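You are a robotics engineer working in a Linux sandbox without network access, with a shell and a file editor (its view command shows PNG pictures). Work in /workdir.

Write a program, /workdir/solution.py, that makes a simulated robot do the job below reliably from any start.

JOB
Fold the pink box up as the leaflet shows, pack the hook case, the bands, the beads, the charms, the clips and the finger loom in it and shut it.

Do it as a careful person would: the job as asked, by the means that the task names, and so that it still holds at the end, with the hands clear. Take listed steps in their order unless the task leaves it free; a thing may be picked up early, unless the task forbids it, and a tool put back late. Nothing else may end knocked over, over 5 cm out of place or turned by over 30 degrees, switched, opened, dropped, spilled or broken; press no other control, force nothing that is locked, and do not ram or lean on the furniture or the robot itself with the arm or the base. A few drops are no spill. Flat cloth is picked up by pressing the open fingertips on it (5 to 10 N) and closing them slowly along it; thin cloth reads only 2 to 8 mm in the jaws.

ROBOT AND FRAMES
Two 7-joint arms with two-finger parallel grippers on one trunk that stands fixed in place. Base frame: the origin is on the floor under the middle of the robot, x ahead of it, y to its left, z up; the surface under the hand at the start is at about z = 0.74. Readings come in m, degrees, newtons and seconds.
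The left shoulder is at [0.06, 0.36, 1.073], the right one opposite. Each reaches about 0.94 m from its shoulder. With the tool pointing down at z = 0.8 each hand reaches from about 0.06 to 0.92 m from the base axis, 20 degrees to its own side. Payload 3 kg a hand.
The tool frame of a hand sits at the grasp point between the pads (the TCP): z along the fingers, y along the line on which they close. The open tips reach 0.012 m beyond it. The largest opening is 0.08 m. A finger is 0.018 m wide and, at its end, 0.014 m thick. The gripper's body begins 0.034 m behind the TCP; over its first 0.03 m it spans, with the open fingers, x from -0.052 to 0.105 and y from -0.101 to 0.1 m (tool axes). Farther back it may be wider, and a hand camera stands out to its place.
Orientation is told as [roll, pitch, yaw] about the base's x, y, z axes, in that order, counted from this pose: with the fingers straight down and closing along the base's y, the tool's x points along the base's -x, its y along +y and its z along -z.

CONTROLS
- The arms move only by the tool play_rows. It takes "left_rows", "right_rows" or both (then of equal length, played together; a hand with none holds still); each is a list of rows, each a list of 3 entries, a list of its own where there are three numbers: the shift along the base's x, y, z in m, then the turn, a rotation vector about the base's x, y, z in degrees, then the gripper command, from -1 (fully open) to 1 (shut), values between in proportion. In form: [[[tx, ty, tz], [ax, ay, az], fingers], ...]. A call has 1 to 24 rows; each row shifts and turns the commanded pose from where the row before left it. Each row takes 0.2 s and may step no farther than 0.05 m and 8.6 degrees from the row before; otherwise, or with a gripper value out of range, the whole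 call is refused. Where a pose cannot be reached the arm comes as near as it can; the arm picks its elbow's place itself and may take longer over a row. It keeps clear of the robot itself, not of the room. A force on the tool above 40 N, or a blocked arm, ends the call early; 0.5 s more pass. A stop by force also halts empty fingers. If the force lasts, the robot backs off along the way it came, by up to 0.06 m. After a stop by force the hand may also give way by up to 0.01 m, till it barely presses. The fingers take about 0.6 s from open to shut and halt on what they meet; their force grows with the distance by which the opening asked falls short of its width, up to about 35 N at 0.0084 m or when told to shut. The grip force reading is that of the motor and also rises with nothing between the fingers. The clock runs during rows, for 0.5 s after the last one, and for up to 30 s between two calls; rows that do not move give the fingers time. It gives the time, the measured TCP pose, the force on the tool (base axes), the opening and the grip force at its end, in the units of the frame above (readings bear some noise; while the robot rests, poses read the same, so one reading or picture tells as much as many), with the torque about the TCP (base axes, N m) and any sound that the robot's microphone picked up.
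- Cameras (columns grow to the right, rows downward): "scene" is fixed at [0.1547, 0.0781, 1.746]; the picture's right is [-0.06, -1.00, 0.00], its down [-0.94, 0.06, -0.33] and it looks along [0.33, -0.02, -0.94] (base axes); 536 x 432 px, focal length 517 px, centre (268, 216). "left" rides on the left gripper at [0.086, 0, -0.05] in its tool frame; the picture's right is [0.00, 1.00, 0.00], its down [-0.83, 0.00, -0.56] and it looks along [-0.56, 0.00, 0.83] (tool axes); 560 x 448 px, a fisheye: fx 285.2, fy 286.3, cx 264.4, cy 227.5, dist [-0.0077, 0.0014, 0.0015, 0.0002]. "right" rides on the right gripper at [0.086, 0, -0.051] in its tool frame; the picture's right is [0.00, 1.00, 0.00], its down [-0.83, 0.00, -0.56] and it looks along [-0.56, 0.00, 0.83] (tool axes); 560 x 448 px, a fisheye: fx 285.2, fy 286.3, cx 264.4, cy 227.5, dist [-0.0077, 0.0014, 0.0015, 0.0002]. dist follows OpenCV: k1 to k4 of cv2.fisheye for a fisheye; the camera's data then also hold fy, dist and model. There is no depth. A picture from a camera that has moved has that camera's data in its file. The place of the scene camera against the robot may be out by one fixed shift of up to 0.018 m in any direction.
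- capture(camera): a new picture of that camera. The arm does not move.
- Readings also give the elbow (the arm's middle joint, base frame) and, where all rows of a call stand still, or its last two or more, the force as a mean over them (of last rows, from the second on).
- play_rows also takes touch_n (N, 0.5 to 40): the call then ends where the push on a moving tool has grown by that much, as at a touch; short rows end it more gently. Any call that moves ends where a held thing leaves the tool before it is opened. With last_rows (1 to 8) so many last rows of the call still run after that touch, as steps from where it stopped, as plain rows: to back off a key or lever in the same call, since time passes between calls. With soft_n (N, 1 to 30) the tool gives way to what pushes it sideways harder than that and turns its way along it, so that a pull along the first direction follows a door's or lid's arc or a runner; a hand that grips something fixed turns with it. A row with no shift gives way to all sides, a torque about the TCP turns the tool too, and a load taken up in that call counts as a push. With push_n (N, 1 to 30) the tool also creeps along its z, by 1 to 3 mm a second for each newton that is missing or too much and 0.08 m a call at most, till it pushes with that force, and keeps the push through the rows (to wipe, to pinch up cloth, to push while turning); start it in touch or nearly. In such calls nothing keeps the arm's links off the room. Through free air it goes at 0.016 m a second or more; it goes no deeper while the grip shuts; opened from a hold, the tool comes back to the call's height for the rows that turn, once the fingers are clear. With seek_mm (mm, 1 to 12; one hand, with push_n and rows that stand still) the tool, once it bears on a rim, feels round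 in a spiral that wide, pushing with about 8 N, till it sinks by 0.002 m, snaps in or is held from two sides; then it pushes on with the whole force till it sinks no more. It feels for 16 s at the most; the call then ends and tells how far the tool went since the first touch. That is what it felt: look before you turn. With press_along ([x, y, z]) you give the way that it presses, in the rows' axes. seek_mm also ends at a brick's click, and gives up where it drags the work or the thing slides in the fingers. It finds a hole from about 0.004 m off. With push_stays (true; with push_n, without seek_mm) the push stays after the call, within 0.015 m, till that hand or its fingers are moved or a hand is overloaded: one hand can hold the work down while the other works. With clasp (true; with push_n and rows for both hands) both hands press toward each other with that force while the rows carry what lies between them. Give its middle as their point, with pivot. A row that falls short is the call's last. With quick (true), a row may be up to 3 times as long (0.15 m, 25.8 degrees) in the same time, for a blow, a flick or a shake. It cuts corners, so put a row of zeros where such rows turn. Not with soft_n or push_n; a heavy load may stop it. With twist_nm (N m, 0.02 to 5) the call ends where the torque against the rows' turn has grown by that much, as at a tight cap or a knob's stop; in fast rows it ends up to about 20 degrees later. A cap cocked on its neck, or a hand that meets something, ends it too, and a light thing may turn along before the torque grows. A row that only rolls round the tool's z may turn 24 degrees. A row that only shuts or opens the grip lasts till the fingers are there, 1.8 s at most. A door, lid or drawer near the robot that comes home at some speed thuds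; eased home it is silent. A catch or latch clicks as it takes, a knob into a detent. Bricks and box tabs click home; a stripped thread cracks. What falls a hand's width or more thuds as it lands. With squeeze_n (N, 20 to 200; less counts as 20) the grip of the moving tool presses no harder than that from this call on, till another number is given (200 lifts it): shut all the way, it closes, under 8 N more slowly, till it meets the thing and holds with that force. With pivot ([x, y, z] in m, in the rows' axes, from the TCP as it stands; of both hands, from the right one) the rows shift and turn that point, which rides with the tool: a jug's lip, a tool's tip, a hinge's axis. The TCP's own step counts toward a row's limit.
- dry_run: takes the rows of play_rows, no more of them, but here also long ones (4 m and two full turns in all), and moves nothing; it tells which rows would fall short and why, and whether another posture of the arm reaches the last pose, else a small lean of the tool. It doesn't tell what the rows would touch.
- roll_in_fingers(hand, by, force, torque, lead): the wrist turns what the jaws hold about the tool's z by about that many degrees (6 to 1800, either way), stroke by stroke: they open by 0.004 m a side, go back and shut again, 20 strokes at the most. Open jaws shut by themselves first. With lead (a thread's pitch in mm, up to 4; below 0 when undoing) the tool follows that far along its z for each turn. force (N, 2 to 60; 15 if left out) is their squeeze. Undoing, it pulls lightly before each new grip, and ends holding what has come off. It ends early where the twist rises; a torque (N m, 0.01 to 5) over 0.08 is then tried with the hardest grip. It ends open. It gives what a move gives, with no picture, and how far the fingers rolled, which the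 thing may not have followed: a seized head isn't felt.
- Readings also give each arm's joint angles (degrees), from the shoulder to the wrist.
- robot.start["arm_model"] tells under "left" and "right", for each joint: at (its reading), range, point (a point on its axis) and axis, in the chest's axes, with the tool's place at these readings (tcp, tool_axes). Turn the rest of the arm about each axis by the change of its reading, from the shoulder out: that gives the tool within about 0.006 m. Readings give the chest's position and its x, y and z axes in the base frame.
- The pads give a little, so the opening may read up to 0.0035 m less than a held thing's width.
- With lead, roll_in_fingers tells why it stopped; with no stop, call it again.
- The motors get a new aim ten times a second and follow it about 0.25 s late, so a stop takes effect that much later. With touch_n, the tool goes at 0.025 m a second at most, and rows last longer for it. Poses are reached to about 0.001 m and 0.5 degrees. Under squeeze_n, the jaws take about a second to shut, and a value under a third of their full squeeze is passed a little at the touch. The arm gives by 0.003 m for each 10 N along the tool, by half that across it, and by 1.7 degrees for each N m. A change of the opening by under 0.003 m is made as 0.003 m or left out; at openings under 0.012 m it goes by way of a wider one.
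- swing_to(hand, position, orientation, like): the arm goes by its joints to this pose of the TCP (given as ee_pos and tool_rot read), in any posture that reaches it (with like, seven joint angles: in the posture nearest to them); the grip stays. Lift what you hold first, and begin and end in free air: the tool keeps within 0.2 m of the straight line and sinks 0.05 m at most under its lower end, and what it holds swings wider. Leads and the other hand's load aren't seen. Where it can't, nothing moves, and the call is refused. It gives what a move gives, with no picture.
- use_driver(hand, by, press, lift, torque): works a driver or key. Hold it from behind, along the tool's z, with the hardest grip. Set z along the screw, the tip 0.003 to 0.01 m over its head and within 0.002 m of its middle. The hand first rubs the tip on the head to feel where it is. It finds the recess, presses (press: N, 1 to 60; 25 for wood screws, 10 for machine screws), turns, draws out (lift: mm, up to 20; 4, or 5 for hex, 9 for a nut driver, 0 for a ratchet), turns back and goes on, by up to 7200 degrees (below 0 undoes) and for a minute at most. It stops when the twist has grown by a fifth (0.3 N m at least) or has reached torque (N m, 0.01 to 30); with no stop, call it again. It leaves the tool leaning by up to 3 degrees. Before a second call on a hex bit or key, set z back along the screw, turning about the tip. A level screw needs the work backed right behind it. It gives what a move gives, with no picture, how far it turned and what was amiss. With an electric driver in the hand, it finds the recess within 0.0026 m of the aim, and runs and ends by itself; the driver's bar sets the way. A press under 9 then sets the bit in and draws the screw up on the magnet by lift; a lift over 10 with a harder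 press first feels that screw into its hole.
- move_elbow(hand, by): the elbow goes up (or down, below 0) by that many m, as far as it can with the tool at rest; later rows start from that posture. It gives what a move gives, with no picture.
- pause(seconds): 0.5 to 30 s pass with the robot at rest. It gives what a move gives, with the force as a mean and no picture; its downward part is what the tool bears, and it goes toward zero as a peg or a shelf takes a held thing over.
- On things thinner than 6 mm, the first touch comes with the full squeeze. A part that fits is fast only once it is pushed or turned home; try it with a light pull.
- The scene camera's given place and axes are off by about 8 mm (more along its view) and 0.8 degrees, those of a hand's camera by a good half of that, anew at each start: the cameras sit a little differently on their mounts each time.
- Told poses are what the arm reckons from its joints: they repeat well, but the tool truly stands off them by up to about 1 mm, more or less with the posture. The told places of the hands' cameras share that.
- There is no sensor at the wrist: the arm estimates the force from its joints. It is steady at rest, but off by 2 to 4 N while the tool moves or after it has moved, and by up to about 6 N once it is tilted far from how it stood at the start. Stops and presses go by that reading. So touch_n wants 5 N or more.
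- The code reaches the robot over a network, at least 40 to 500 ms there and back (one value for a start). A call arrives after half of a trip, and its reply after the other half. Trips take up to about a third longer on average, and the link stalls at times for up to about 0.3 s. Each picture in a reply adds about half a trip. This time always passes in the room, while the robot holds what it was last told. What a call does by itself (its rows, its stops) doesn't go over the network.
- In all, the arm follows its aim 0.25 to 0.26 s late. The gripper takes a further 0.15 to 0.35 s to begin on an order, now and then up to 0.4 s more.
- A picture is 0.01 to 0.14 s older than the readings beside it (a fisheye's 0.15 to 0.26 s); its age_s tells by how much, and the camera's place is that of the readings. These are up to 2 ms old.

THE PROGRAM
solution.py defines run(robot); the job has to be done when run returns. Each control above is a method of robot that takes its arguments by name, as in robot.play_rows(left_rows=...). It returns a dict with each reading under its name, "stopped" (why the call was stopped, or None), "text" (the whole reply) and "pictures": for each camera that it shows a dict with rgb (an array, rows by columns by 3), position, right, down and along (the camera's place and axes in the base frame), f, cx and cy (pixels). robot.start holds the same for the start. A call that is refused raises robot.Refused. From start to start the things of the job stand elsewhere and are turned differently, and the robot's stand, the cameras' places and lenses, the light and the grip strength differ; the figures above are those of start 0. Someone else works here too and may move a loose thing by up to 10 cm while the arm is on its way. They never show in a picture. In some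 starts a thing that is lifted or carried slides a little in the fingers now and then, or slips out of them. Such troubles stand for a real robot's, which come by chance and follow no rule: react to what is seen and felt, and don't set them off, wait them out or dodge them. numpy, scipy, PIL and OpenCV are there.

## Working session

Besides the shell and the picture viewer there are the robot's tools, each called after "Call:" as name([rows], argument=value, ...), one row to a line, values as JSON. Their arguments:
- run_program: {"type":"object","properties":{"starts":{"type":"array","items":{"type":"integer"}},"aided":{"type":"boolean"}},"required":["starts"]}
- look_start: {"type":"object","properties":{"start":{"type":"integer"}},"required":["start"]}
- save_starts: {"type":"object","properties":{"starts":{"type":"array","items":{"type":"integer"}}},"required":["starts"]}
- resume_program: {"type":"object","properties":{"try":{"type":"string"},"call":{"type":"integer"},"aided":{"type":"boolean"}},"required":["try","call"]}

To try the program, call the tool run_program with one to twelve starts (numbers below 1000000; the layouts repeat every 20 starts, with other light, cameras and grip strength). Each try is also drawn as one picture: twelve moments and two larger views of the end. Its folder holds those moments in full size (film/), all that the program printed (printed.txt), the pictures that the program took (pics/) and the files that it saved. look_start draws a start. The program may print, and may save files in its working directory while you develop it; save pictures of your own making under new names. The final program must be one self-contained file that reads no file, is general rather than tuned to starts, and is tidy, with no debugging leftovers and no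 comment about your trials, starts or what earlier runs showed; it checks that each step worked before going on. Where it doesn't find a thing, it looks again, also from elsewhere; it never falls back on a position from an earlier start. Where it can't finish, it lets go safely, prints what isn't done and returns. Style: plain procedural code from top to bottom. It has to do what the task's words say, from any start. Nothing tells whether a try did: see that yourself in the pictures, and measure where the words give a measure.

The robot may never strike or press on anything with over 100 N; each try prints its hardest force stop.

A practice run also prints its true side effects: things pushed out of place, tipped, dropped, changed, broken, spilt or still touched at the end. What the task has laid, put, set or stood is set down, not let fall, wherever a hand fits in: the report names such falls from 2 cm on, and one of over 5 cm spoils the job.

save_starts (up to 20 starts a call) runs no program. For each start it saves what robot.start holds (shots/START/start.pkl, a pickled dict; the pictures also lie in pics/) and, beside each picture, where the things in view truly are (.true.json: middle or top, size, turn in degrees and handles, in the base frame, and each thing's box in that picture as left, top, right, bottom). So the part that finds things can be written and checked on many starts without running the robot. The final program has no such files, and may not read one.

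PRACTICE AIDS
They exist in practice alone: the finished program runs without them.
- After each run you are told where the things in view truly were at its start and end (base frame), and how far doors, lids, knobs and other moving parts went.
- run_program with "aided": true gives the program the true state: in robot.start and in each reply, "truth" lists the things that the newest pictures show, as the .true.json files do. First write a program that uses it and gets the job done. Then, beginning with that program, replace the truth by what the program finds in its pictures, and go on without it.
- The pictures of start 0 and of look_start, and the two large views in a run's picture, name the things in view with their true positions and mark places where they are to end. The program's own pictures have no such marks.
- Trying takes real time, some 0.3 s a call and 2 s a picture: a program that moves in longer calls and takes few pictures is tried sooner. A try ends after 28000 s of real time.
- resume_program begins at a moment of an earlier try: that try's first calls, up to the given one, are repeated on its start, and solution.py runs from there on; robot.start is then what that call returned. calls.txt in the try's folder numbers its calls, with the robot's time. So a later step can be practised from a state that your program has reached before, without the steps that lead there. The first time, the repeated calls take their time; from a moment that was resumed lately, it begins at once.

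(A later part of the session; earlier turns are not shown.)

```bash
cd /workdir; cat src/f_shut.py; cat src/e_pack.py
```

```text
# ---------------------------------------------------------------- shutting

def slide_tray(goal):
    """Take the tray by its front wall to that pose."""
    travel(front=(np.array([0, -68.0, 33]), np.eye(3), 34))
    grip('front', 0, dict(squeeze_n=20))
    held = aimed('front')
    S['pose'] = goal.copy()
    set_frame(*goal, S['mirror'])
    move(step=20, turn=3, front=[held])
    grip('front', 34)


def crease_wing(panel, height):
    """Bend a wing right over, down to that height above the lid, so that it comes to rest just past upright."""
    pin_beside(panel)
    hand, lean = panel['hand'], panel['lean']
    if S['angles'].get(panel['name'], 0) < 25:
        panel = raise_edge(panel, 100)
    else:
        first = S['angles'][panel['name']] - 15
        travel(**{hand: push_pose(panel, first, lean, 7, -8)})
        move(step=7, **{hand: [push_pose(panel, a, lean, 7, 3) for a in sweep(first, 100)]})
    flat = panel_pose(panel, [-17, 0, height], [9, 0, 0], Ry(lean))
    move(step=7, **{hand: [push_pose(panel, a, lean, 7, 3) for a in sweep(100, 140)] + [shifted(flat, [0, 0, 5]), flat]})
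    wait(2.5)
    move(step=10, **{hand: [shifted(flat, [0, 0, 8])] + [push_pose(panel, a, lean, 7) for a in sweep(135, 80, 14)]})


def crease_flap():
    """Bend the flap no farther than upright, so that it will spring against the front wall and hold the lid."""
    retire('lid')
    hold_down('front', 0, 145, Rx(18) @ Rz(90), 28)
    ease_off([raise_edge(FLAP, 92)], 92, [FLAP['lean']])


def fold_lid_edges():
    goal = np.array([min(max(S['place'][0], 440), S['place'][0] + 45), -115 * S['mirror'], 0])
    for _ in tries('the tray cannot be slid into place'):
        if clear_way(goal):
            look()
        attempt(slide_tray, goal)
        look()
        if np.all(np.abs(S['pose'] - goal) < [20, 20, 8]):
            break
    for panel in (FAR_WING, NEAR_WING):
        for again in tries(f"the {panel['name']} does not stay upright"):
            clear_way()
            attempt(crease_wing, panel, max(4.5 - 2 * again, 0))
            S['angles'][panel['name']] = 90
            look(panel['name'])
            if S['angles'][panel['name']] > 86:
                break
    for _ in tries('the flap is not folded'):
        clear_way()
        attempt(crease_flap)
        S['angles']['flap'] = 44
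        look('flap')
        if S['angles']['flap'] > 30:
            break


def on_lid(total, along, out=0.0):
    """A point on the lid's outside, when the lid stands at that angle to the table and the back wall has gone first."""
    return np.array([0, 71.6, 1.5]) + Rx(min(0.87 * total, 90)) @ [0, 46.8, 0] + Rx(total) @ [0, along, -out]


def flap_pose(total, flap, lean=30):
    """Both fingers behind the flap, which stands at that angle to the lid."""
    _, y, z = on_lid(total, 133.2)
    tip, tilt, _ = push_pose(dict(FLAP, at=(0, y)), total + flap, lean, np.interp(total + flap, [45, 62], [12, 22]))
    return tip + [0, 0, z - 1.5], tilt, 50


def lid_pose(total, along, lean):
    """Open jaws, their one finger on the lid's outside and the other behind it."""
    out = 1.5 + 14 * max(sin(total + lean - 180), 0) + (133.2 - along) * max(-cos(total + lean), 0) * (total + lean < 90)
    return on_lid(total, along, out) + Rx(-lean) @ [0, 54, 0], Rx(-lean), 80


def straddle_pose(total):
    """Open jaws, one finger behind the back wall and the other on top of the lid."""
    back, hinge, along = np.array([0, 74.5, 42.0]), on_lid(total, 0, 1.5), Rx(total)[:, 1]
    ahead = (back - hinge) @ along
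    top = hinge + along * (ahead + np.sqrt(ahead ** 2 + 80 ** 2 - (back - hinge) @ (back - hinge)))
    return (back + top) / 2, Rx(-np.degrees(np.arcsin((top - back)[2] / 80))), 80


def tuck_pose(total, flap, lean=30, reach=30.0):
    """Both fingertips on the outside of the flap, that far from its crease."""
    out = 1.5 + (FLAP['width'] - reach) * np.tan(np.radians(max(270 - lean - total - flap, 0)))
    corner = on_lid(total, 133.2) + [0, 5, 0] + Rx(total + flap) @ [0, reach, -out]
    return corner - Rx(lean) @ [0, 9, 0], Rx(lean) @ Rz(90), 50


def hold_tray():
    top = np.array([0, -73, 58.0]), Rx(35) @ Rz(90), 60
    travel(front=top)
    move(step=3, front=[raised(top, 42)])


def raise_back():
    """Lift the lid by its flap until the back wall stands, and let it spring back part of the way."""
    hold_tray()
    travel(lid=shifted(flap_pose(0, 40), [0, 12, 0]))
    move(step=5, lid=[flap_pose(0, 45), flap_pose(2, 62)])
    move(step=14, lid=[flap_pose(t, 62) for t in sweep(2, 108)])
    wait(2)
    move(step=14, lid=[flap_pose(t, np.interp(t, [45, 105], [45, 60])) for t in sweep(108, 40)])
    move(step=20, lid=[shifted(aimed('lid'), [0, 25, 0])])


def lower_lid():
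    """Bring the lid over the tray, until the hand that holds the tray has to make way for it."""
    first = lid_pose(30, 118, 40)
    move(step=20, lid=[shifted(first, [0, 25, 25]), first])
    move(step=14, lid=[lid_pose(t, 118, 38) for t in sweep(30, 117)])
    move(step=10, lid=[lid_pose(120, 88, 40), lid_pose(134, 88, 45)])
    move(step=5, front=[raised(aimed('front'), 56)])
    away = shifted(aimed('front'), [0, -10, 8])
    move(step=14, front=[away, shifted(away, [0, -55, 5]), shifted(away, [0, -80, 50])],
         lid=[lid_pose(134, 88, 45), straddle_pose(142), straddle_pose(150)])


def tuck_flap(farther):
    """Push the flap in behind the front wall while the lid goes down, and press the lid home. Tells if it went."""
    move(step=20, front=[shifted(tuck_pose(150, 30), [0, -6, z]) for z in (30, 12)])
    resync(S['arm']['front'])
    for total, flap in (150, 45), (150, 58), (151, 72), (153, 86), (155, 96), (158, 98), (161, 98), (162, 98):
        move(step=4, front=[shifted(tuck_pose(total, flap), [0, farther, 0])], lid=[straddle_pose(total - 1)])
    blocked = move(step=3, options=dict(touch_n=12), lid=[straddle_pose(165), straddle_pose(169)])
    move(step=4, front=[shifted(aimed('front'), [0, -16, 5]), shifted(aimed('front'), [0, -60, 15])])
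    blocked = blocked or move(step=4, options=dict(touch_n=20), lid=[straddle_pose(t) for t in (173, 177, 182)])
    return not blocked or where('lid')[0][2] < straddle_pose(174)[0][2]


def close_lid():
    lower_lid()
    for again in tries('the flap does not go in behind the front wall'):
        move(step=4, lid=[straddle_pose(150)])
        if tuck_flap(1.5 * again):
            break
    wait(3)
    move(step=3, lid=[shifted(aimed('lid'), [0, 4, 20])])


def is_shut():
    """Look at the box from both ends and from the side, where a gaping lid shows best."""
    views = pictures(front=over(0, -150, 190, 90), lid=over(0, 200, 190, -90))
    views += pictures(front=over(-110, -20, 130, 0), lid=rest_pose('lid'))[:1]
    S['angles'].update({'back wall': 87, 'lid': 93, 'flap': 86})
    pose = fit_box(views, S['pose'], S['angles'], reaches=(12, 6, 3))[0]
    _, angles, share = fit_box(views, pose, S['angles'], ['lid'], (5, 2))
    seen(pose, angles, share, ['lid'])  #DEV
    return share > 0.5 and abs(angles['lid'] - 93) < 6


def shut():
    for _ in tries('the back wall is not raised'):
        attempt(raise_back)
        angle = search_angle([photograph(S['arm']['front'])], S['pose'], S['angles'], 'back wall', SWINGS['wall'])
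        log('BACK', angle)  #DEV
        if angle > 22:
            break
        look('flap')
    for _ in tries('the lid does not stay shut', 3):
        attempt(close_lid)
        if is_shut():
            return
        S['angles'].update({'back wall': 52, 'lid': 48, 'flap': 60})
        look('lid', 'back wall', 'flap')
        hold_tray()


# ---------------------------------------------------------------- moving the things and the blank

# name: its spot in the tray, the hand's turn there, how far from its middle it is held
PACKING = {'charms': ((46.5, -5), 0, 0), 'bands': ((-46.5, -5), 0, 0), 'beads': ((0, -5), 0, 0),
           'finger loom': ((39, 20), 0, -13), 'clips': ((-40, 17), 35, 0), 'hook case': ((8, 48), 0, -12)}
JAR_ROW = -31.0
HOLD = 4.5


def thing_pose(name):
    """A thing's middle and turn in the box's frame."""
    x, y, yaw, floor = S['things'][name]
    return to_box([x, y, TABLE + floor]), S['mirror'] * (yaw - S['yaw'])


def footprint(name):
    thing, (middle, turn) = THINGS[name], thing_pose(name)
    if thing['length'] == thing['grip']:
        return middle + disc(thing['grip'] / 2, 0)[::3]
    return middle + np.array([[x, y * thing['grip'] / 2, 0] for y in (-1, 1)
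                              for x in np.linspace(-0.5, 0.5, 5) * thing['length']]) @ Rz(turn).T


def room(points, obstacles):
    """The least distance from any of the points to the convex hull of any obstacle; below 0 inside one."""
    hulls = [cv2.convexHull(np.float32(obstacle)[:, :2].copy()) for obstacle in obstacles]
    return min([-cv2.pointPolygonTest(hull, (float(p[0]), float(p[1])), True) for hull in hulls for p in points] + [999])


def leaflet_ground(back):
    """The ground that the leaflet covers, from that far behind its foot."""
    along = (S['leaflet'][1] - S['leaflet'][0]) / 420
    return to_box([[*(end + depth * along[::-1] * [1, -1]), TABLE] for end in S['leaflet'] for depth in (back, 200)])


def neighbours(name):
    """The ground taken by the other things and by the panels that stand."""
    placed = placings(S['pose'], S['angles'])
    standing = [to_box((RIMS[each][0][:, None] + [[0, 0, -1.5], [0, 0, 1.5]]).reshape(-1, 3) @ turn.T + shift)
                for each, (turn, shift) in placed.items() if turn[2, 2] < cos(30)]
    return [footprint(each) for each in S['things'] if each != name] + standing


def nearest_hand(name):
    return 'lid' if (S['things'][name][1] > 0) == (S['mirror'] > 0) else 'front'


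def needs_lean(name):
    """Whether a thing lies where no hand can take it from straight above."""
    return within_reach(nearest_hand(name), (thing_pose(name)[0], np.eye(3), 0))[1][2, 2] < cos(3)


def plan_grip(hand, name, offset):
    """The upright pose in which to take a thing, turned so that fingers and hand have the most room, and the fingers' room."""
    thing, (middle, turn) = THINGS[name], thing_pose(name)
    out = 1 if hand == 'front' else -1
    if thing['length'] > thing['grip']:
        turns = [out * ((out * turn + 60) % 180 - 60)]
    elif needs_lean(name):
        turns = np.degrees(np.arctan2(*from_shoulder(hand, middle)[1::-1])) + np.array([-10, 0, 10])
    else:
        turns = out * np.arange(-45, 106, 15)
    body = np.array([[x, y, 0] for x in (-35, 52) for y in (-101, -50, 0, 50, 101)] + [[-105, -20, 0], [-105, 20, 0]])
    others, plans = neighbours(name), []
    for turn in turns:
        for spare in (20, 12, 7):
            gap, tip = thing['grip'] + spare, middle + Rz(turn) @ [offset, 0, HOLD + 2 * needs_lean(name)]
            fingers = np.array([[x, side * (gap / 2 + y), 0] for x in (-9, 0, 9) for y in (0, 4, 8, 12, 15) for side in (-1, 1)])
            free = room(tip + fingers @ Rz(turn).T, others)
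            worth = min(free, 6) + min(room(tip + body @ Rz(turn).T, [leaflet_ground(22)]), 15) + spare / 10 - abs(turn) / 100
            plans.append((worth, (tip, Rz(turn), gap), free))
    return max(plans, key=lambda plan: plan[0])[1:]


def draw_clear(hand, name):
    """Draw a thing out of a tight place, with the shut fingers on its top."""
    others = neighbours(name)
    way = max(disc(20, 0), key=lambda way: sum(room(footprint(name) + part * way, others) for part in (0.3, 0.6, 1)))
    top = within_reach(hand, (thing_pose(name)[0] + [0, 0, THINGS[name]['shape'][:, 2].max() + 6], np.eye(3), 0))
    travel(**{hand: top})
    move(step=2, options=dict(touch_n=6), **{hand: [shifted(top, [0, 0, -12])]})
    move(step=5, **{hand: [shifted(aimed(hand), way)]})


def off_centre(hand, name, upright, offset):
    """How far the held thing sits from its place between the fingers, along their width."""
    view = photograph(S['arm'][hand])
    worth = np.full(view['pink'].shape, -1, np.int32)
    for outline in colour_outlines(view, name, 0.3):
        cv2.fillConvexPoly(worth, outline, 1)
    shifts, scores = np.arange(-30, 31, 2), []
    for shift in shifts:
        body = where(hand)[0] + (THINGS[name]['shape'] + [shift - offset, 0, -HOLD]) @ upright.T
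        cover = np.zeros(worth.shape, np.uint8)
        cv2.fillConvexPoly(cover, cv2.convexHull(np.int32(project(view, to_world(body)))), 1)
        scores.append(np.sum(worth * cover))
    log('INHAND', name, shifts[np.argmax(scores)], max(scores))  #DEV
    return abs(shifts[np.argmax(scores)])


def close_on(hand, pose):
    """Go down round a thing and shut the jaws, unless the fingers land on something."""
    move(**{hand: [within_reach(hand, shifted(pose, [0, 0, z])) for z in (45, 25)]})
    move(step=5, turn=3, options=dict(touch_n=10), **{hand: [within_reach(hand, pose)]})
    if where(hand)[0][2] < pose[0][2] + 2.5:
        grip(hand, 0, dict(squeeze_n=25))


def pick(name, offset):
    """Look at a thing from close by and grip it. Returns the hand, and the upright pose that the grip stands for."""
    for _ in tries(f'the {name} cannot be picked up', 8):
        hand, expected = nearest_hand(name), S['things'][name]
        retire(other(hand))
        views = pictures(**{hand: raised(plan_grip(hand, name, offset)[0], 115)})
        if find_thing(views, name) is None:
            search_for(name)
            continue
        note_things(views)
        seen_thing(name, expected)  #DEV
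        if np.linalg.norm(S['things'][name][:2] - expected[:2]) > 30:
            continue
        pose, free = plan_grip(hand, name, offset)
        if free < -1:
            attempt(draw_clear, hand, name)
            continue
        attempt(close_on, hand, pose)
        if abs(opening(hand) - THINGS[name]['grip'] + 1) < 3 and off_centre(hand, name, pose[1], offset) < 7:
            S['holding'] = hand
            return hand, pose
        grip(hand, pose[2])


def lift_to(hand, pose):
    travel(z=68, **{hand: raised(pose, 68)})


def lower(hand, pose):
    """Bring the held thing straight down to that pose, or until it meets something."""
    if not move(step=20, **{hand: [shifted(pose, [0, 0, 26])]}):
        move(step=5, options=dict(touch_n=10), **{hand: [pose]})


def release(hand):
    grip(hand, opening(hand) + 7)
    move(step=15, **{hand: [shifted(aimed(hand), [0, 0, 26])]})
    S['holding'] = None


def carry(name, spot, turn, offset, floor):
    """Take a thing to a spot and set it down; put it back if it has slid or does not get down there.

    Returns the hand if the thing lies on the spot."""
    hand, upright = pick(name, offset)
    home, height = aimed(hand), upright[0][2] - thing_pose(name)[0][2]
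    goal = np.array([*spot, floor + height + 0.3]) + Rz(turn) @ [offset, 0, 0], Rz(turn) @ upright[1].T @ home[1], 0
    attempt(lift_to, hand, goal)
    if S['holding'] and off_centre(hand, name, Rz(turn), offset) < 11:
        attempt(lower, hand, goal)
    if S['holding'] and np.linalg.norm(where(hand)[0] - goal[0]) < 6:
        release(hand)
        S['things'][name] = np.array([*to_world([*spot, 0])[:2], S['yaw'] + S['mirror'] * turn, floor])
        return hand
    for action in (lift_to, lower):
        if S['holding']:
            action(hand, home)
    if S['holding']:
        release(hand)
    else:
        print(f'The {name} slipped out of the fingers.')
        S['things'][name][:2] = measured(S['arm'][hand])[0][:2]
    return None


def blank_ground(pose, margin):
    """The ground that the blank covers at that pose, with a margin."""
    front = [(83, -74)] if 'inner wall' in S['angles'] else [(77, -174), (129, -129), (129, 122)]
    corners = np.array([[x, y, 0] for x, y in symmetric(front + [(116, 166), (116, 229), (61, 290)])])
    corners = (corners[:, None] + disc(margin, 0)[::4]).reshape(-1, 3)
    return to_box(corners @ (Rz(pose[2]) @ S['flip']).T + [*pose[:2], TABLE])


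def park(name, keep_free):
    """Move a thing to the nearest bare spot off the ground that is to be kept free."""
    start, radius, spots = thing_pose(name)[0], THINGS[name]['length'] / 2, []
    others = neighbours(name)
    for x in range(260, 760, 20):
        for y in range(-520, 621, 20):
            spot = to_box([x, y, TABLE])
            if (on_table((x, y), radius + 25) and 380 < np.hypot(x - 60, abs(y) - 360) < 680 and y * S['things'][name][1] > 0
                    and room([spot], keep_free) > radius + 12 and room([spot], others) > radius + 30
                    and room([spot], [leaflet_ground(0)]) > 115):
                busy = S['clutter'][int((x - PLAN[0, 0, 0]) / GRID), int((y - PLAN[0, 0, 1]) / GRID)]
                spots.append((np.linalg.norm(spot - start) + 2000 * busy, tuple(spot[:2])))
    if not spots:
        raise Trouble(f'there is no room to put the {name} aside')
    carry(name, min(spots)[1], 0, 0, 0)


def clear_way(goal=None):
    """Put aside whatever lies where the blank is, where it is to go, or where the fingers need room. Tells if any did."""
    for again in tries('the table round the blank cannot be cleared', 10):
        last = S['pose'] if goal is None else goal
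        keep_free = [np.vstack([blank_ground(S['pose'], 20), blank_ground(last, 45)]) if goal is not None else blank_ground(last, 28)]
        in_the_way = [name for name in S['things'] if name not in S['packed'] and room(footprint(name), keep_free) < 0]
        if not in_the_way:
            if again and goal is None:
                look()
            return again > 0
        park(max(in_the_way, key=lambda name: room(footprint(name), neighbours(name))), keep_free)


def slide_blank(goal):
    """Press on both ends of the blank and take it to that pose."""
    for hand, y, turn in (('front', -110, 45), ('lid', 170, -45)):
        hold_down(hand, 30, y, within_reach(hand, over(30, y, 50, turn))[1], 9, 0)
    paths = {hand: [] for hand in S['arm']}
    for part in np.linspace(0, 1, 5)[1:]:
        x, y, yaw = S['pose'] + part * (goal - S['pose'])
        for hand, path in paths.items():
            (tip, tilt, gap), turn = aimed(hand), Rz(S['mirror'] * (yaw - S['yaw']))
            path.append((to_box([x, y, TABLE]) + turn @ tip, turn @ tilt, gap))
    move(step=12, turn=3, **paths)
    S['pose'] = goal.copy()
    move(step=10, **{hand: [raised(aimed(hand), 20)] for hand in paths})
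    set_frame(*goal, S['mirror'])


def place_blank():
    """Bring the blank square to the robot, where both hands reach all round it, and sight the cameras in on it."""
    for _ in tries('the blank cannot be slid into place', 6):
        set_frame(*S['place'], S['mirror'])
        clear_way(S['place'])
        set_frame(*S['pose'], S['mirror'])
        views = look()
        if np.all(np.abs(S['pose'] - S['place']) < [10, 15, 3.5]):
            break
        attempt(slide_blank, S['place'])
    views += pictures(front=over(-10, -70, 150, 45), lid=over(-10, 190, 150, -45))
    views += pictures(front=over(-30, -70, 170, 0), lid=over(-30, 190, 170, 0))
    S['pose'], _, share = fit_box(views, S['pose'], {}, reaches=(6, 3, 2), calibrate=True)
    seen(S['pose'], {}, share, ())  #DEV
    set_frame(*S['pose'], S['mirror'])


# ---------------------------------------------------------------- packing

def nudge(hand, name):
    """Push a jar toward the front wall with the shut fingers."""
    x, y = PACKING[name][0]
    high = np.array([x, y + 42, 34.0]), np.eye(3), 0
    grip(hand, 0)
    move(step=14, **{hand: [high]})
    move(step=7, options=dict(touch_n=10), **{hand: [raised(high, 9)]})
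    move(step=6, **{hand: [(np.array([x, JAR_ROW + back, 9]), np.eye(3), 0) for back in (33.5, 38)]})
    S['things'][name][:2] = to_world([x, JAR_ROW, 0])[:2]


def well_packed(name):
    """Whether a thing lies where the wings and the flap will pass it, and leaves the others their room."""
    points, (spot, _, _) = footprint(name), PACKING[name]
    resting = spot[0], JAR_ROW if THINGS[name]['grip'] > 40 else spot[1]
    inside = np.abs(points[:, 0]).max() < 75 and points[:, 1].min() > -59 and points[:, 1].max() < 68
    return inside and (len(S['packed']) == len(PACKING) or np.linalg.norm(thing_pose(name)[0][:2] - resting) < 12)


def check_packing():
    """Look into the tray. What does not lie well there counts as not packed."""
    views = look() + pictures(front=over(26, 0, 150, 0), lid=rest_pose('lid'))[:1]
    note_things(views)
    for name in S['packed']:
        if find_thing(views, name) is None:
            attempt(search_for, name)
        log('PACKED', name, find_thing(views, name) is not None, thing_pose(name)[0], round(thing_pose(name)[1]), well_packed(name))  #DEV
    S['packed'] = [name for name in S['packed'] if well_packed(name)]


def pack():
    for _ in tries('the things are not all in the box', 20):
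        name = next(name for name in PACKING if name not in S['packed'])
        if needs_lean(name) and S['things'][name][3] == 0:
            park(name, [blank_ground(S['pose'], 28)])
            continue
        hand = carry(name, *PACKING[name], 3)
        if hand:
            S['packed'].append(name)
            if THINGS[name]['grip'] > 40:
                attempt(nudge, hand, name)
        if not hand or len(S['packed']) == len(PACKING):
            check_packing()
        if len(S['packed']) == len(PACKING):
            return
```

```bash
cd /workdir; cat dev/sum.sh dev/last.sh; ls runs | tail -30; for r in runs/072_start20{1,3,4,5,7,9}; do echo == $r; grep -E "roll_front|lock_front|raise_front" $r/log.txt | cut -c1-190 | head -24; done
```

```text
#!/bin/bash
# sum.sh pattern dirs...
p=$1; shift
for d in "$@"; do echo == $d; grep -E "$p" $d/log.txt | sed -E 's/\[ +/[/g; s/ +/ /g; s/\(the readings are from after the stop\)//; s/the force on the tool passed its limit/LIMIT/; s/out of reach, approached as far as the arm can/OOR/; s/; the commanded pose.*//' | cut -c1-210 | grep -v "Trying again: a hand" | head -${N:-50}; done
#!/bin/bash
d=${1:-$(ls -d /workdir/runs/* | sort -V | tail -1)}; echo $d
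grep -v -P "^\[[0-9]+\] (travel|wait) [^']*$" $d/log.txt | sed -E 's/\[ +/[/g; s/ +/ /g; s/\. / /g; s/\.\]/]/g' | cut -c1-250; ls $d/pics | grep png | grep -v 000_ | tr '\n' ' '
064_start10
064_start17
064_start3
064_start5
064_start6
065_start5
066_start0
066_start14
066_start15
066_start18
066_start19
066_start2
066_start6
066_start8
067_start0
068_start102
068_start106
068_start115
068_start118
068_start119
068_start128
069_start118
070_start118
071_start118
072_start201
072_start203
072_start204
072_start205
072_start207
072_start209
== runs/072_start201
[164] hold_down<raise_front l[-1.3 31.1  4.1] F[-2  4 13] g40    |[ 0 -2  1] 0 0
[165] hold_down<raise_front l[-1.2 31.1  4. ] F[-3  5 22] g40    |[ 0 -2  1] 0 0
[174] raise_edge<raise_front f[  0.8 -97.5  90.6] F[1 0 0] g20   frwa=74 wato=8 inwa=7 |[ 1 -1  1] 0 0
[175] raise_front<attempt f[  0.7 -97.4  75.4] F[0 0 0] g20   nefrea=88 frwa=75 wato=6 inwa=5 |[ 1 -1  1] 0 0
[176] raise_front<attempt f[  1.3 -50.4  57.5] F[ 1 -4  4] g20   fafrea=96 nefrea=95 frwa=91 wato=63 inwa=11 |[ 1 -1  1] 0 0
[177] wait<raise_front   fafrea=96 nefrea=95 frwa=91 wato=64 inwa=10 |[ 1 -1  1] 0 0
[178] raise_front<attempt f[   0.9 -123.7   59.8] F[ 1  2 -1] g20   frwa=50 wato=34 |[ 1 -1  1] 0 0
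[184] hold_down<roll_front l[ -0.8 166.8   4.2] F[-3  1 12] g70    |[ 1 -2  2] 0 0
[185] hold_down<roll_front l[ -0.8 166.8   4.2] F[-3  1 12] g70    |[ 1 -2  2] 0 0
[186] travel<roll_front f[   1.7 -153.3   75.5] F[ 1  1 -1] g43    |[ 1 -2  2] 0 0
[187] travel<roll_front f[   1.7 -152.8   55.3] F[1 1 0] g43    |[ 1 -2  2] 0 0
[188] roll_front<attempt f[  1.6 -69.8  47.9] F[ 0 -1  5] g43   fafrea=96 nefrea=94 frwa=91 wato=61 inwa=8 |[ 1 -2  1] 0 0
[189] roll_front<attempt f[  2.6 -54.7  29. ] F[-1 -5  3] g39   fafrea=93 nefrea=93 frwa=91 wato=98 inwa=21 |[ 1 -2  1] 0 0
[190] wait<roll_front   fafrea=92 nefrea=92 frwa=91 wato=98 inwa=21 |[ 1 -2  1] 0 0
[191] roll_front<attempt f[  2.7 -56.5  16.6] F[ 1  1 -1] g30 ['stopped in row 8 (right hand): the held thing left the tool; the commanded pose is now the measured one']  fafrea=91 nefrea=91
[192] roll_front<attempt f[  2.4 -57.   12.8] F[2 1 0] g30 ['stopped in row 4 (right hand): the held thing left the tool; the commanded pose is now the measured one']  fafrea=90 nefrea=90 fr
[193] roll_front<attempt f[ -0.1 -57.8   9.9] F[3 1 4] g30   fafrea=90 nefrea=90 frwa=90 wato=98 inwa=54 |[0 0 1] 0 0
[194] roll_front<attempt f[  0.  -65.7   9.8] F[1 2 2] g19   fafrea=90 nefrea=90 frwa=90 wato=79 inwa=87 |[ 0 -2  2] 0 0
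[195] roll_front<attempt f[ -0.4 -68.1   9.8] F[1 1 3] g14   fafrea=90 nefrea=90 frwa=90 wato=72 inwa=101 |[ 0 -3  1] 0 0
[196] grip<roll_front f[ -0.3 -68.1   9.7] F[2 2 3] g9   fafrea=90 nefrea=90 frwa=90 wato=72 inwa=109 |[0 0 2] 0 0
[197] roll_front<attempt f[  0.5 -68.    4.9] F[-2 -1 20] g9 ['heard: click, click']  fafrea=90 nefrea=90 frwa=90 wato=80 inwa=100 |[0 0 2] 0 0
[198] grip<roll_front f[  0.3 -68.5   5. ] F[2 3 0] g30   fafrea=90 nefrea=90 frwa=90 wato=80 inwa=98 |[ 0 -1  1] 0 0
[199] travel<lock_front f[  0.  -64.9  75.9] F[1 3 0] g60   fafrea=90 nefrea=90 frwa=90 wato=80 inwa=98 |[ 0 -1  2] 0 0
[200] travel<lock_front f[ -0.5 -64.3  55.4] F[1 1 0] g60   fafrea=90 nefrea=90 frwa=90 wato=80 inwa=98 |[ 0 -1  2] 0 0
== runs/072_start203
[186] hold_down<raise_front l[ 0.1 29.6  4.4] F[-2  6 16] g40    |[ 0 -1  1] 0 0
[187] hold_down<raise_front l[ 0.2 29.4  4.3] F[-2  5 22] g40    |[ 0 -1  1] 0 0
[196] raise_edge<raise_front f[  1.2 -96.6  91.1] F[ 0 -3  2] g20   frwa=74 wato=8 inwa=7 |[0 0 1] 0 0
[197] raise_front<attempt f[  1.3 -96.4  76.3] F[-1 -3  1] g20   fafrea=87 frwa=76 wato=6 inwa=5 |[1 0 1] 0 0
[198] raise_front<attempt f[  1.4 -48.6  57.9] F[-1 -4  6] g20   fafrea=96 nefrea=95 frwa=91 wato=62 inwa=12 |[1 0 1] 0 0
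[199] wait<raise_front   fafrea=96 nefrea=95 frwa=91 wato=62 inwa=12 |[1 0 1] 0 0
[200] raise_front<attempt f[   1.3 -122.9   60.4] F[ 0 -2 -1] g20   frwa=50 wato=32 |[ 1 -1  1] 0 0
[206] hold_down<roll_front l[ -0.4 164.5   4.6] F[-1  0 10] g70    |[ 0 -1  1] 1 0
[207] hold_down<roll_front l[ -0.4 164.4   4.4] F[-2  1 15] g70    |[ 0 -1  1] 1 0
[208] travel<roll_front f[   0.7 -153.5   76.1] F[-1 -2  0] g43    |[ 0 -1  1] 1 0
[209] travel<roll_front f[   1.2 -153.6   56.3] F[1 1 0] g43    |[ 0 -1  1] 1 0
[210] roll_front<attempt f[  2.2 -70.1  49.3] F[ 0 -3  6] g43   fafrea=94 nefrea=93 frwa=88 wato=61 inwa=8 |[ 0 -1  1] 1 0
[211] roll_front<attempt f[  2.4 -54.7  30. ] F[-1 -1  4] g39 ['stopped in row 24 (left hand): the held thing left the tool; the commanded pose is now the measured one']  fafrea=92 nefrea=92
[212] roll_front<attempt f[  1.  -54.3  28.8] F[1 1 5] g39   fafrea=92 nefrea=91 frwa=90 wato=98 inwa=24 |[0 1 1] 1 0
[213] wait<roll_front   fafrea=90 nefrea=90 frwa=90 wato=98 inwa=24 |[0 1 1] 1 0
[214] roll_front<attempt f[  0.3 -58.4   9.1] F[1 0 5] g30   fafrea=90 nefrea=90 frwa=90 wato=98 inwa=54 |[0 0 1] 1 0
[215] roll_front<attempt f[  0.6 -66.    8.5] F[2 1 2] g17   fafrea=90 nefrea=90 frwa=89 wato=77 inwa=92 |[ 0 -1  1] -0 0
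[216] roll_front<attempt f[  0.3 -68.9   8.2] F[ 0 -1  1] g9   fafrea=90 nefrea=90 frwa=90 wato=73 inwa=107 |[0 0 2] 1 0
[217] grip<roll_front f[  0.3 -69.    8.2] F[-1 -1  1] g9   fafrea=90 nefrea=90 frwa=90 wato=73 inwa=107 |[0 0 2] 1 0
[218] roll_front<attempt f[  0.9 -67.9   4.6] F[ 0 -1  2] g9 ['heard: click, click', "stopped in row 8 (left hand): the force on the tool changed by as much as was asked; the commanded pose 
[219] grip<roll_front f[  0.1 -69.1   4.7] F[-2  0  2] g30   fafrea=90 nefrea=90 frwa=89 wato=81 inwa=98 |[-1  0  2] 1 0
[220] travel<lock_front f[ -0.4 -65.8  75.8] F[ 1 -1  2] g60   fafrea=90 nefrea=90 frwa=89 wato=81 inwa=98 |[0 0 2] 1 0
[221] travel<lock_front f[ -0.7 -65.3  55.7] F[ 0 -2  2] g60   fafrea=90 nefrea=90 frwa=89 wato=81 inwa=98 |[0 0 2] 1 0
[222] lock_front<attempt f[ -0.3 -64.9  50.4] F[-1  0  4] g60 ["stopped in row 6 (left hand): the force on the tool changed by as much as was asked; the commanded pose now lies on the row's 
== runs/072_start204
[190] hold_down<raise_front l[-0.6 30.2  4.3] F[-3  3 14] g40    |[0 0 1] -0 0
[191] hold_down<raise_front l[-0.5 30.   4.1] F[-4  5 22] g40    |[0 0 1] -0 0
[200] raise_edge<raise_front f[ -2.1 -97.   89.3] F[ 1 -4 -2] g20   frwa=75 wato=6 inwa=5 |[1 0 1] -0 0
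[201] raise_front<attempt f[ -2.5 -96.9  74.6] F[ 1 -3  0] g20   nefrea=88 frwa=75 wato=5 inwa=4 |[1 0 1] -0 0
[202] raise_front<attempt f[ -1.4 -50.3  56.9] F[ 0 -8  5] g20   fafrea=97 nefrea=98 frwa=91 wato=64 inwa=10 |[1 0 1] -0 0
[203] wait<raise_front   fafrea=98 nefrea=98 frwa=91 wato=65 inwa=9 |[1 0 1] -0 0
[204] raise_front<attempt f[  -2.3 -123.2   58.3] F[ 1 -1  1] g20   frwa=50 wato=34 |[1 0 1] -0 0
[210] hold_down<roll_front l[ -0.7 165.2   4.3] F[-1  3 11] g69    |[ 0 -1  2] -0 0
[211] hold_down<roll_front l[ -0.7 165.2   4.3] F[-1  3 14] g69    |[ 0 -1  1] -0 0
[212] travel<roll_front f[  -1.8 -153.2   75.6] F[ 1 -2 -1] g43    |[ 0 -1  2] -0 0
[213] travel<roll_front f[  -1.1 -153.2   55.6] F[ 2 -2  0] g43    |[ 0 -1  2] -0 0
[214] roll_front<attempt f[ -1.5 -70.9  47.3] F[ 3 -3  5] g43   fafrea=95 nefrea=91 frwa=88 wato=66 inwa=8 |[ 0 -1  1] -0 0
[215] roll_front<attempt f[ -1.7 -54.4  27.5] F[ 2 -1  5] g40   fafrea=91 nefrea=92 frwa=91 wato=98 inwa=22 |[ 0 -1  1] -0 0
[216] wait<roll_front   fafrea=90 nefrea=90 frwa=90 wato=98 inwa=23 |[ 0 -1  1] -0 0
[217] roll_front<attempt f[ -2.3 -58.6   6.6] F[2 3 0] g30   fafrea=90 nefrea=90 frwa=90 wato=97 inwa=55 |[ 0 -1  2] -0 0
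[218] roll_front<attempt f[ -2.1 -65.2   7.2] F[2 3 0] g17   fafrea=90 nefrea=90 frwa=89 wato=77 inwa=92 |[ 0 -1  2] -0 1
[219] roll_front<attempt f[ -2.4 -66.9   6.6] F[2 6 0] g17   fafrea=90 nefrea=90 frwa=89 wato=76 inwa=94 |[ 0 -2  2] -0 1
[220] grip<roll_front f[ -2.2 -67.3   6.6] F[2 6 0] g16   fafrea=90 nefrea=90 frwa=89 wato=75 inwa=96 |[ 0 -2  2] -0 0
[221] roll_front<attempt f[ -1.1 -69.    5.1] F[ 1 -2  4] g15 ["stopped in row 8 (right hand): the force on the tool changed by as much as was asked; the commanded pose now lies on the row's
[222] grip<roll_front f[ -1.  -68.5   5.5] F[ 2 -3  3] g30   fafrea=90 nefrea=90 frwa=89 wato=74 inwa=98 |[ 1 -4  1] -0 0
[224] travel<lock_front f[ -0.8 -63.5  75.8] F[ 2 -1  1] g60   wato=57 inwa=57 |[ -3 -14   1] 4 0
[225] travel<lock_front f[ -0.5 -64.   56.3] F[ 1 -1  1] g60   wato=58 inwa=58 |[ -3 -14   1] 4 0
[226] lock_front<attempt f[ -0.7 -61.7  50.7] F[1 1 4] g60 ["stopped in row 6 (right hand): the force on the tool changed by as much as was asked; the commanded pose now lies on the row's li
[232] hold_down<roll_front l[  0.2 164.7   4.6] F[-2  2 10] g69   inwa=57 |[ 0 -1  1] 0 0
== runs/072_start205
[176] hold_down<raise_front l[ 1.7 30.3  4. ] F[-2  2 16] g40    |[ 1 -1  1] 0 0
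[177] hold_down<raise_front l[ 1.8 30.2  3.8] F[-4  5 25] g40    |[ 1 -1  1] 0 0
[186] raise_edge<raise_front f[  1.3 -97.   89.9] F[ 0 -2  0] g20   frwa=68 wato=19 inwa=8 |[1 0 1] 0 0
[187] raise_front<attempt f[  1.5 -97.2  74.7] F[ 0 -1 -1] g20   fafrea=87 nefrea=87 frwa=71 wato=17 inwa=6 |[1 0 1] 0 0
[188] raise_front<attempt f[  1.5 -49.8  56.6] F[ 1 -6  6] g20   fafrea=96 nefrea=95 frwa=91 wato=63 inwa=11 |[2 0 1] 0 0
[189] wait<raise_front   fafrea=96 nefrea=95 frwa=91 wato=64 inwa=10 |[2 0 1] 0 0
[190] raise_front<attempt f[   1.  -122.9   59.2] F[1 1 0] g20   nefrea=84 frwa=50 wato=34 |[2 0 1] 0 0
[196] hold_down<roll_front l[  1.3 165.5   3.8] F[-2  2 12] g70    |[ 1 -1  1] 0 0
[197] hold_down<roll_front l[  1.3 165.5   3.7] F[-3  3 15] g70    |[ 1 -1  1] 0 0
[198] travel<roll_front f[   1.1 -154.1   74.6] F[0 1 1] g44   wato=34 |[ 1 -1  1] 0 0
[199] travel<roll_front f[   0.9 -153.9   53.7] F[ 1 -1  1] g44   wato=34 |[ 1 -1  1] 0 0
[200] roll_front<attempt f[  1.2 -70.4  47.8] F[2 0 4] g44   fafrea=96 nefrea=95 frwa=90 wato=61 inwa=7 |[ 1 -1  1] 0 0
[201] roll_front<attempt f[  0.6 -55.6  27.5] F[-1 -5  4] g40   fafrea=91 nefrea=91 frwa=91 wato=98 inwa=22 |[ 2 -1  1] 0 0
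[202] wait<roll_front   fafrea=90 nefrea=90 frwa=90 wato=98 inwa=22 |[ 2 -1  1] 0 0
[203] roll_front<attempt f[  1.1 -56.2  26.1] F[ 0 -1  0] g38 ['stopped in row 3 (right hand): the held thing left the tool; the commanded pose is now the measured one']  fafrea=90 nefrea=90
[204] roll_front<attempt f[  0.8 -55.5  19.2] F[1 1 2] g34 ['stopped in row 6 (right hand): the held thing left the tool; the commanded pose is now the measured one']  fafrea=90 nefrea=90 fr
[205] roll_front<attempt f[  0.8 -58.2  10.5] F[1 2 3] g30   fafrea=90 nefrea=90 frwa=90 wato=98 inwa=53 |[1 2 2] 0 0
[206] roll_front<attempt f[  0.2 -65.6   9.6] F[1 3 2] g19   fafrea=90 nefrea=90 frwa=89 wato=82 inwa=84 |[1 0 1] 0 0
[207] roll_front<attempt f[  0.1 -68.7   9.5] F[1 2 2] g9   fafrea=90 nefrea=90 frwa=90 wato=71 inwa=109 |[1 2 2] 0 0
[208] grip<roll_front f[  0.1 -68.4   9.5] F[2 1 3] g9   fafrea=90 nefrea=90 frwa=90 wato=71 inwa=109 |[1 2 2] 0 0
[209] roll_front<attempt f[  0.9 -68.2   7.1] F[-4 -4 26] g9 ['heard: click, click']  fafrea=90 nefrea=90 frwa=90 wato=80 inwa=100 |[1 2 2] 0 0
[210] grip<roll_front f[  0.7 -68.5   6.6] F[0 1 0] g30   fafrea=90 nefrea=90 frwa=90 wato=80 inwa=99 |[1 2 1] 0 0
[211] travel<lock_front f[  0.1 -64.7  75.8] F[2 0 1] g60   fafrea=90 nefrea=90 frwa=90 wato=80 inwa=99 |[1 2 2] 0 0
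[212] travel<lock_front f[ -0.2 -65.2  55.3] F[0 2 0] g60   fafrea=90 nefrea=90 frwa=90 wato=80 inwa=99 |[1 2 2] 0 0
== runs/072_start207
[148] hold_down<raise_front l[ 2.3 29.8  4.4] F[-1  5 17] g40    |[ 1 -1  1] 0 0
[149] hold_down<raise_front l[ 2.3 29.8  4.3] F[-2  4 19] g40    |[ 2 -1  1] 0 0
[158] raise_edge<raise_front f[  0.9 -94.3  90.5] F[ 2 -1 -1] g20   frwa=75 wato=9 inwa=7 |[1 0 1] 0 0
[159] raise_front<attempt f[  0.3 -94.2  75.4] F[ 1 -1  1] g20   frwa=77 wato=6 inwa=5 |[1 0 1] 0 0
[160] raise_front<attempt f[  1.4 -47.3  57.1] F[-1 -5  5] g20   fafrea=107 nefrea=105 frwa=92 wato=63 inwa=10 |[1 0 1] 0 0
[161] wait<raise_front   fafrea=107 nefrea=105 frwa=92 wato=63 inwa=10 |[1 0 1] 0 0
[162] raise_front<attempt f[   0.7 -120.4   59.5] F[1 0 1] g20   frwa=51 wato=34 |[1 0 1] 0 0
[168] hold_down<roll_front l[  2.2 165.2   4.5] F[-2  5 13] g70    |[ 1 -1  1] 0 0
[169] hold_down<roll_front l[  2.2 165.2   4.5] F[-2  5 13] g70    |[ 1 -1  1] 0 0
[170] travel<roll_front f[   1.1 -151.2   76.7] F[0 1 1] g43    |[ 1 -1  1] 0 0
[171] travel<roll_front f[   1.3 -151.1   56.9] F[0 1 1] g43    |[ 1 -1  1] 0 0
[172] roll_front<attempt f[  1.8 -68.9  48.6] F[-2  0  6] g44   fafrea=97 nefrea=98 frwa=90 wato=60 inwa=8 |[ 1 -1  1] 0 0
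[173] roll_front<attempt f[  1.8 -54.2  28.2] F[ 1 -3  2] g39   fafrea=94 nefrea=94 frwa=91 wato=66 inwa=58 |[ 1 -1  1] 0 0
[174] wait<roll_front   fafrea=94 nefrea=94 frwa=91 wato=66 inwa=58 |[ 1 -1  1] 0 0
[175] roll_front<attempt f[  2.3 -56.3  22.2] F[2 0 1] g34 ['stopped in row 7 (right hand): the held thing left the tool; the commanded pose is now the measured one']  fafrea=89 nefrea=89 fr
[176] roll_front<attempt f[  0.3 -59.4   8.1] F[ 1  0 -1] g30   fafrea=89 nefrea=89 frwa=88 wato=69 inwa=84 |[ 1 -1  2] 0 0
[177] roll_front<attempt f[  0.8 -63.1   7.1] F[2 1 0] g19 ['stopped in row 4 (right hand): the held thing left the tool; the commanded pose is now the measured one']  fafrea=90 nefrea=90 fr
[178] roll_front<attempt f[  0.  -65.5   8.8] F[ 1  1 -1] g14   fafrea=90 nefrea=90 frwa=89 wato=71 inwa=103 |[1 0 3] 0 1
[179] roll_front<attempt f[ -0.  -68.1   8.3] F[ 1  0 -1] g9   fafrea=90 nefrea=90 frwa=90 wato=70 inwa=110 |[0 0 2] 0 1
[180] grip<roll_front f[ -0.  -68.    8.3] F[ 1  1 -1] g9   fafrea=90 nefrea=90 frwa=90 wato=70 inwa=110 |[0 0 2] 0 1
[181] roll_front<attempt f[  0.1 -67.9   6.5] F[-1  0  1] g9 ["stopped in row 8 (right hand): the force on the tool changed by as much as was asked; the commanded pose now lies on the row's 
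[182] grip<roll_front f[  0.1 -67.8   6.7] F[0 1 0] g30   fafrea=89 nefrea=89 frwa=87 wato=58 inwa=94 |[ 0 -9  1] 0 0
[183] travel<lock_front f[ -0.1 -65.1  75.7] F[0 1 0] g60   wato=39 inwa=64 |[  1 -13   2] 0 0
[184] travel<lock_front f[ -0.1 -64.8  56.5] F[0 1 2] g60   wato=44 inwa=74 |[  1 -13   2] 0 0
== runs/072_start209
[164] hold_down<raise_front l[ 0.6 30.8  3.8] F[ 2  4 20] g40    |[ 0 -1  1] -0 0
[165] hold_down<raise_front l[ 0.7 30.7  3.8] F[ 2  5 25] g40    |[ 0 -1  1] -0 0
[174] raise_edge<raise_front f[ -0.8 -94.2  90.5] F[ 2 -5  0] g20   frwa=63 wato=30 inwa=8 |[1 0 1] -0 0
[175] raise_front<attempt f[ -1.2 -93.7  75. ] F[ 2 -1  1] g20   frwa=68 wato=26 inwa=6 |[1 0 1] -0 0
[176] raise_front<attempt f[ -1.  -47.5  57.5] F[ 2 -7  6] g20   fafrea=98 nefrea=101 frwa=91 wato=64 inwa=10 |[1 0 1] -0 0
[177] wait<raise_front   fafrea=99 nefrea=101 frwa=91 wato=65 inwa=9 |[1 0 1] -0 0
[178] raise_front<attempt f[  -1.2 -120.4   59. ] F[2 0 1] g20   frwa=50 wato=34 |[1 0 1] -0 0
[184] hold_down<roll_front l[  0.7 165.8   4.1] F[ 1  2 16] g70    |[1 0 1] -0 0
[185] hold_down<roll_front l[  0.7 165.8   4.1] F[ 0  2 16] g70    |[1 0 1] -0 0
[186] travel<roll_front f[  -0.8 -151.4   76.3] F[ 1  0 -1] g43    |[1 0 1] -0 0
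[187] travel<roll_front f[  -0.5 -150.8   56.2] F[ 1 -3  0] g43    |[1 0 1] -0 0
[188] roll_front<attempt f[ -1.  -68.5  48.7] F[ 3 -1  4] g43   fafrea=98 nefrea=95 frwa=91 wato=60 inwa=7 |[1 0 1] -0 0
[189] roll_front<attempt f[ -0.8 -53.8  28.5] F[ 0 -2  1] g39 ['stopped in row 23 (right hand): the held thing left the tool; the commanded pose is now the measured one']  fafrea=92 nefrea=9
[190] roll_front<attempt f[  0.1 -54.1  28.4] F[-1 -1  1] g39   fafrea=91 nefrea=92 frwa=90 wato=97 inwa=24 |[2 0 2] 1 0
[191] wait<roll_front   fafrea=90 nefrea=90 frwa=90 wato=97 inwa=24 |[2 0 2] 1 0
[192] roll_front<attempt f[  0.5 -57.8  10.4] F[2 0 3] g30   fafrea=90 nefrea=90 frwa=90 wato=98 inwa=55 |[3 2 1] -0 0
[193] roll_front<attempt f[  0.6 -65.4   9.5] F[-1 -3  2] g18   fafrea=90 nefrea=90 frwa=89 wato=78 inwa=90 |[ 3 -1  2] -0 0
[194] roll_front<attempt f[  0.5 -68.6   9.2] F[-1 -3  2] g11   fafrea=90 nefrea=90 frwa=90 wato=70 inwa=108 |[2 0 1] -0 0
[195] grip<roll_front f[  1.  -68.2   9.1] F[-1  0 -1] g9   fafrea=90 nefrea=90 frwa=90 wato=72 inwa=108 |[3 1 2] -0 0
[196] roll_front<attempt f[  1.3 -67.7   6.1] F[-4 -4 23] g9 ['heard: click, click']  fafrea=90 nefrea=90 frwa=90 wato=81 inwa=100 |[3 1 2] -0 0
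[197] grip<roll_front f[  1.5 -67.9   6.1] F[-1 -1  1] g30   fafrea=90 nefrea=90 frwa=90 wato=81 inwa=98 |[3 1 2] -0 0
[198] travel<lock_front f[  0.1 -64.4  75.7] F[ 0 -1 -2] g60   fafrea=90 nefrea=90 frwa=90 wato=81 inwa=98 |[3 1 1] -0 0
[199] travel<lock_front f[ -0.1 -65.   55.7] F[ 0 -2 -2] g60   fafrea=90 nefrea=90 frwa=90 wato=81 inwa=98 |[3 1 2] -0 0
[200] lock_front<attempt f[  0.7 -63.4  50.2] F[ 0 -3  3] g60 ["stopped in row 6 (right hand): the force on the tool changed by as much as was asked; the commanded pose now lies on the row's
```

```bash
cd /workdir; sed -n 1,110p src/b_see.py; grep -E "SEEN" runs/072_start207/log.txt | cut -c1-200
```

```text
# ---------------------------------------------------------------- seeing the box

def both_sides(name, parent, hinge, way, outline):
    """A panel on the far side of the blank and its mirror image on the near side."""
    return {side + name: (parent if parent in ('base', 'lid') else side + parent, (sign * hinge[0], hinge[1]),
                          (sign * way[0], way[1]), [(sign * x, y) for x, y in outline][::sign])
            for side, sign in (('far ', 1), ('near ', -1))}


def symmetric(half):
    return half + [(-x, y) for x, y in half[::-1]]


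# name: parent, a point of its crease, the way out from the crease, outline (anticlockwise, flat, mm)
PANELS = {
    'base': (None, None, None, symmetric([(81.4, -71.6), (81.4, 71.6)])),
    **both_sides('side', 'base', (81.4, 0), (1, 0), [(81.4, -68.4), (128.5, -68.4), (128.5, 68.4), (81.4, 68.4)]),
    **both_sides('front ear', 'side', (0, -68.4), (0, -1),
                 [(84.8, -68.4), (84.8, -129.1), (116.4, -129.1), (126.6, -108.8), (126.6, -68.4)]),
    **both_sides('back ear', 'side', (0, 68.4), (0, 1),
                 [(126.6, 68.4), (126.6, 101.7), (116.4, 122), (84.8, 122), (84.8, 68.4)]),
    'front wall': ('base', (0, -71.6), (0, -1), symmetric([(81.4, -118.8), (81.4, -71.6)])),
    'wall top': ('front wall', (0, -118.8), (0, -1), symmetric([(78.6, -125.7), (78.6, -118.8)])),
    'inner wall': ('wall top', (0, -125.7), (0, -1),
                   symmetric([(27, -171.3), (29, -174.3), (60, -174.3), (62, -171.3), (75.8, -171.3), (78.7, -125.7)])),
    'back wall': ('base', (0, 71.6), (0, 1), symmetric([(81.4, 71.6), (81.4, 118.4)])),
    'lid': ('back wall', (0, 118.4), (0, 1), symmetric([(78.4, 118.4), (78.4, 251.6)])),
    **both_sides('wing', 'lid', (77.2, 0), (1, 0),
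                 [(77.2, 123.4), (92, 130), (104.3, 144.7), (115.8, 166.7), (115.8, 229.2), (77.2, 244.6)]),
    'flap': ('lid', (0, 251.6), (0, 1), symmetric([(72.3, 251.6), (60.5, 289.7)])),
}


def rim_points(outline):
    """Points every few mm round a panel, and the ways out from it there."""
    points, ways = [], []
    for a, b in zip(np.array(outline, float), np.roll(outline, -1, 0)):
        length = np.linalg.norm(b - a)
        for part in np.linspace(0, 1, int(length / 4) + 2)[1:-1]:
            points.append([*(a + part * (b - a)), 1.5])
            ways.append([(b[1] - a[1]) / length, (a[0] - b[0]) / length, 0])
    return np.array(points), np.array(ways)


RIMS = {name: rim_points(panel[3]) for name, panel in PANELS.items()}


def photograph(arm):
    return prepare(S['robot'].capture(camera=arm)['pictures'][arm], arm)


def prepare(picture, arm):
    rgb = cv2.GaussianBlur(np.float32(picture['rgb']), (0, 0), 0.7)
    rows, columns = np.mgrid[:rgb.shape[0], :rgb.shape[1]]
    u, v = (columns - picture['cx']) / picture['f'], (rows - picture['cy']) / picture['fy']
    clear = (np.hypot(u, v) < 1.02) & (v < 0.52) & ((v < 0.24) | (np.abs(u) < 0.25))
    return dict(arm=arm, rgb=rgb, pink=rgb @ np.float32([1, -2, 1]), bright=rgb.sum(2) + 30, clear=np.float32(clear),
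                place=np.array(picture['position']) * 1000,
                axes=np.array([picture[k] for k in ('right', 'down', 'along')]), dist=picture['dist'],
                focal=np.array([picture['f'], picture['fy']]), centre=np.array([picture['cx'], picture['cy']]))


def camera_pose(view):
    """The camera's place and axes, with what is known of how it sits on its mount."""
    mount = S['mount'][view['arm']]
    return view['place'] + mount[:3] @ view['axes'], Rotation.from_rotvec(mount[3:], degrees=True).as_matrix() @ view['axes']


def project(view, points):
    place, axes = camera_pose(view)
    rays = (points - place) @ axes.T
    across = np.linalg.norm(rays[..., :2], axis=-1) + 1e-9
    angle = np.arctan2(across, rays[..., 2])
    bent = angle * (1 + sum(k * angle ** (2 * i + 2) for i, k in enumerate(view['dist'])))
    return view['centre'] + view['focal'] * rays[..., :2] * (bent / across)[..., None]


def sample(image, pixels):
    """An image's values at a rows-by-columns array of pixel positions."""
    return cv2.remap(np.float32(image), np.float32(pixels), None, cv2.INTER_LINEAR)


def in_view(view, pixels):
    return sample(view['clear'], pixels) > 0.99


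def placings(pose, angles):
    """For each panel, the turn and shift that take its flat outline to where it is in the room."""
    placed = {'base': (Rz(pose[2]) @ S['flip'], np.array([pose[0], pose[1], TABLE]))}
    for name, (parent, hinge, way, _) in list(PANELS.items())[1:]:
        fold = Rotation.from_rotvec(np.array([way[1], -way[0], 0]) * float(angles.get(name, 0)), degrees=True).as_matrix()
        turn, shift = placed[parent]
        placed[name] = turn @ fold, shift + turn @ (np.eye(3) - fold) @ [*hinge, 1.5]
    return placed


def rim_in_room(view, placed, names=PANELS):
    """The rims of these panels on the faces turned to the camera, with the ways out from them and along them."""
    rims = []
    for name in names:
        turn, shift = placed[name]
        points, out = RIMS[name][0] @ turn.T + shift, RIMS[name][1] @ turn.T
        points += 1.5 * np.sign((view['place'] - points) @ turn[:, 2])[:, None] * turn[:, 2]
        rims.append([points, out, np.cross(turn[:, 2], out)])
    return np.concatenate(rims, axis=1)


def silhouette(view, placed, names=PANELS):
[42] SEEN [416.7 -28.7  -6.6] 0.97 err [-0.3  1.3] 0.4 
[55] SEEN [427.7 -33.5  -1.4] 0.99 err [-0.3  0.5] -0.4 
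[61] SEEN [427.3 -33.4  -1.4] 0.97 err [-0.7  0.6] -0.4 
[78] SEEN [424.7 -34.4  -1.5] 0.94 err [-1.3  0.6] -0.5 fasi=51/52 nesi=1/0
[97] SEEN [428.6 -33.2  -1.4] 0.97 err [-0.4  0.8] -0.4 fasi=51/52 nesi=50/50
[105] SEEN [429.9 -32.4  -1.3] 0.76 err [-1.1  0.6] -0.3 fasi=83/85 nesi=85/85
[122] SEEN [430.  -32.3  -1.2] 0.82 err [-1.   0.7] -0.2 fasi=77/78 nesi=77/78 fabaea=94/92 nebaea=94/92
[139] SEEN [430.1 -32.2  -1.2] 0.93 err [-0.9  0.8] -0.2 fasi=79/77 nesi=76/78 fafrea=84/84 nefrea=84/84
[145] SEEN [431.5 -31.9  -1. ] 0.90 err [-0.5  1.1] -0.0 fasi=85/86 nesi=86/86
[165] SEEN [432.2 -31.3  -1. ] 0.85 err [-0.8  0.7] -0.0 frwa=50/51 wato=35/34
[188] SEEN [431.7 -45.4  -1. ] 0.87 err [-1.3  0.6] -0.0 inwa=47/64 wato=53/40 frwa=48/49
[209] SEEN [432.5 -60.4  -0.9] 0.87 err [-0.5  0.6] 0.1 inwa=59/69 wato=47/39 frwa=51/52
[231] SEEN [432.3 -73.4  -1.3] 0.90 err [-0.7  0.6] -0.3 inwa=59/71 wato=47/38 frwa=51/52
[252] SEEN [431.2 -87.9  -1.7] 0.85 err [-0.8  1.1] 0.3 inwa=59/71 wato=47/38 frwa=50/51
```

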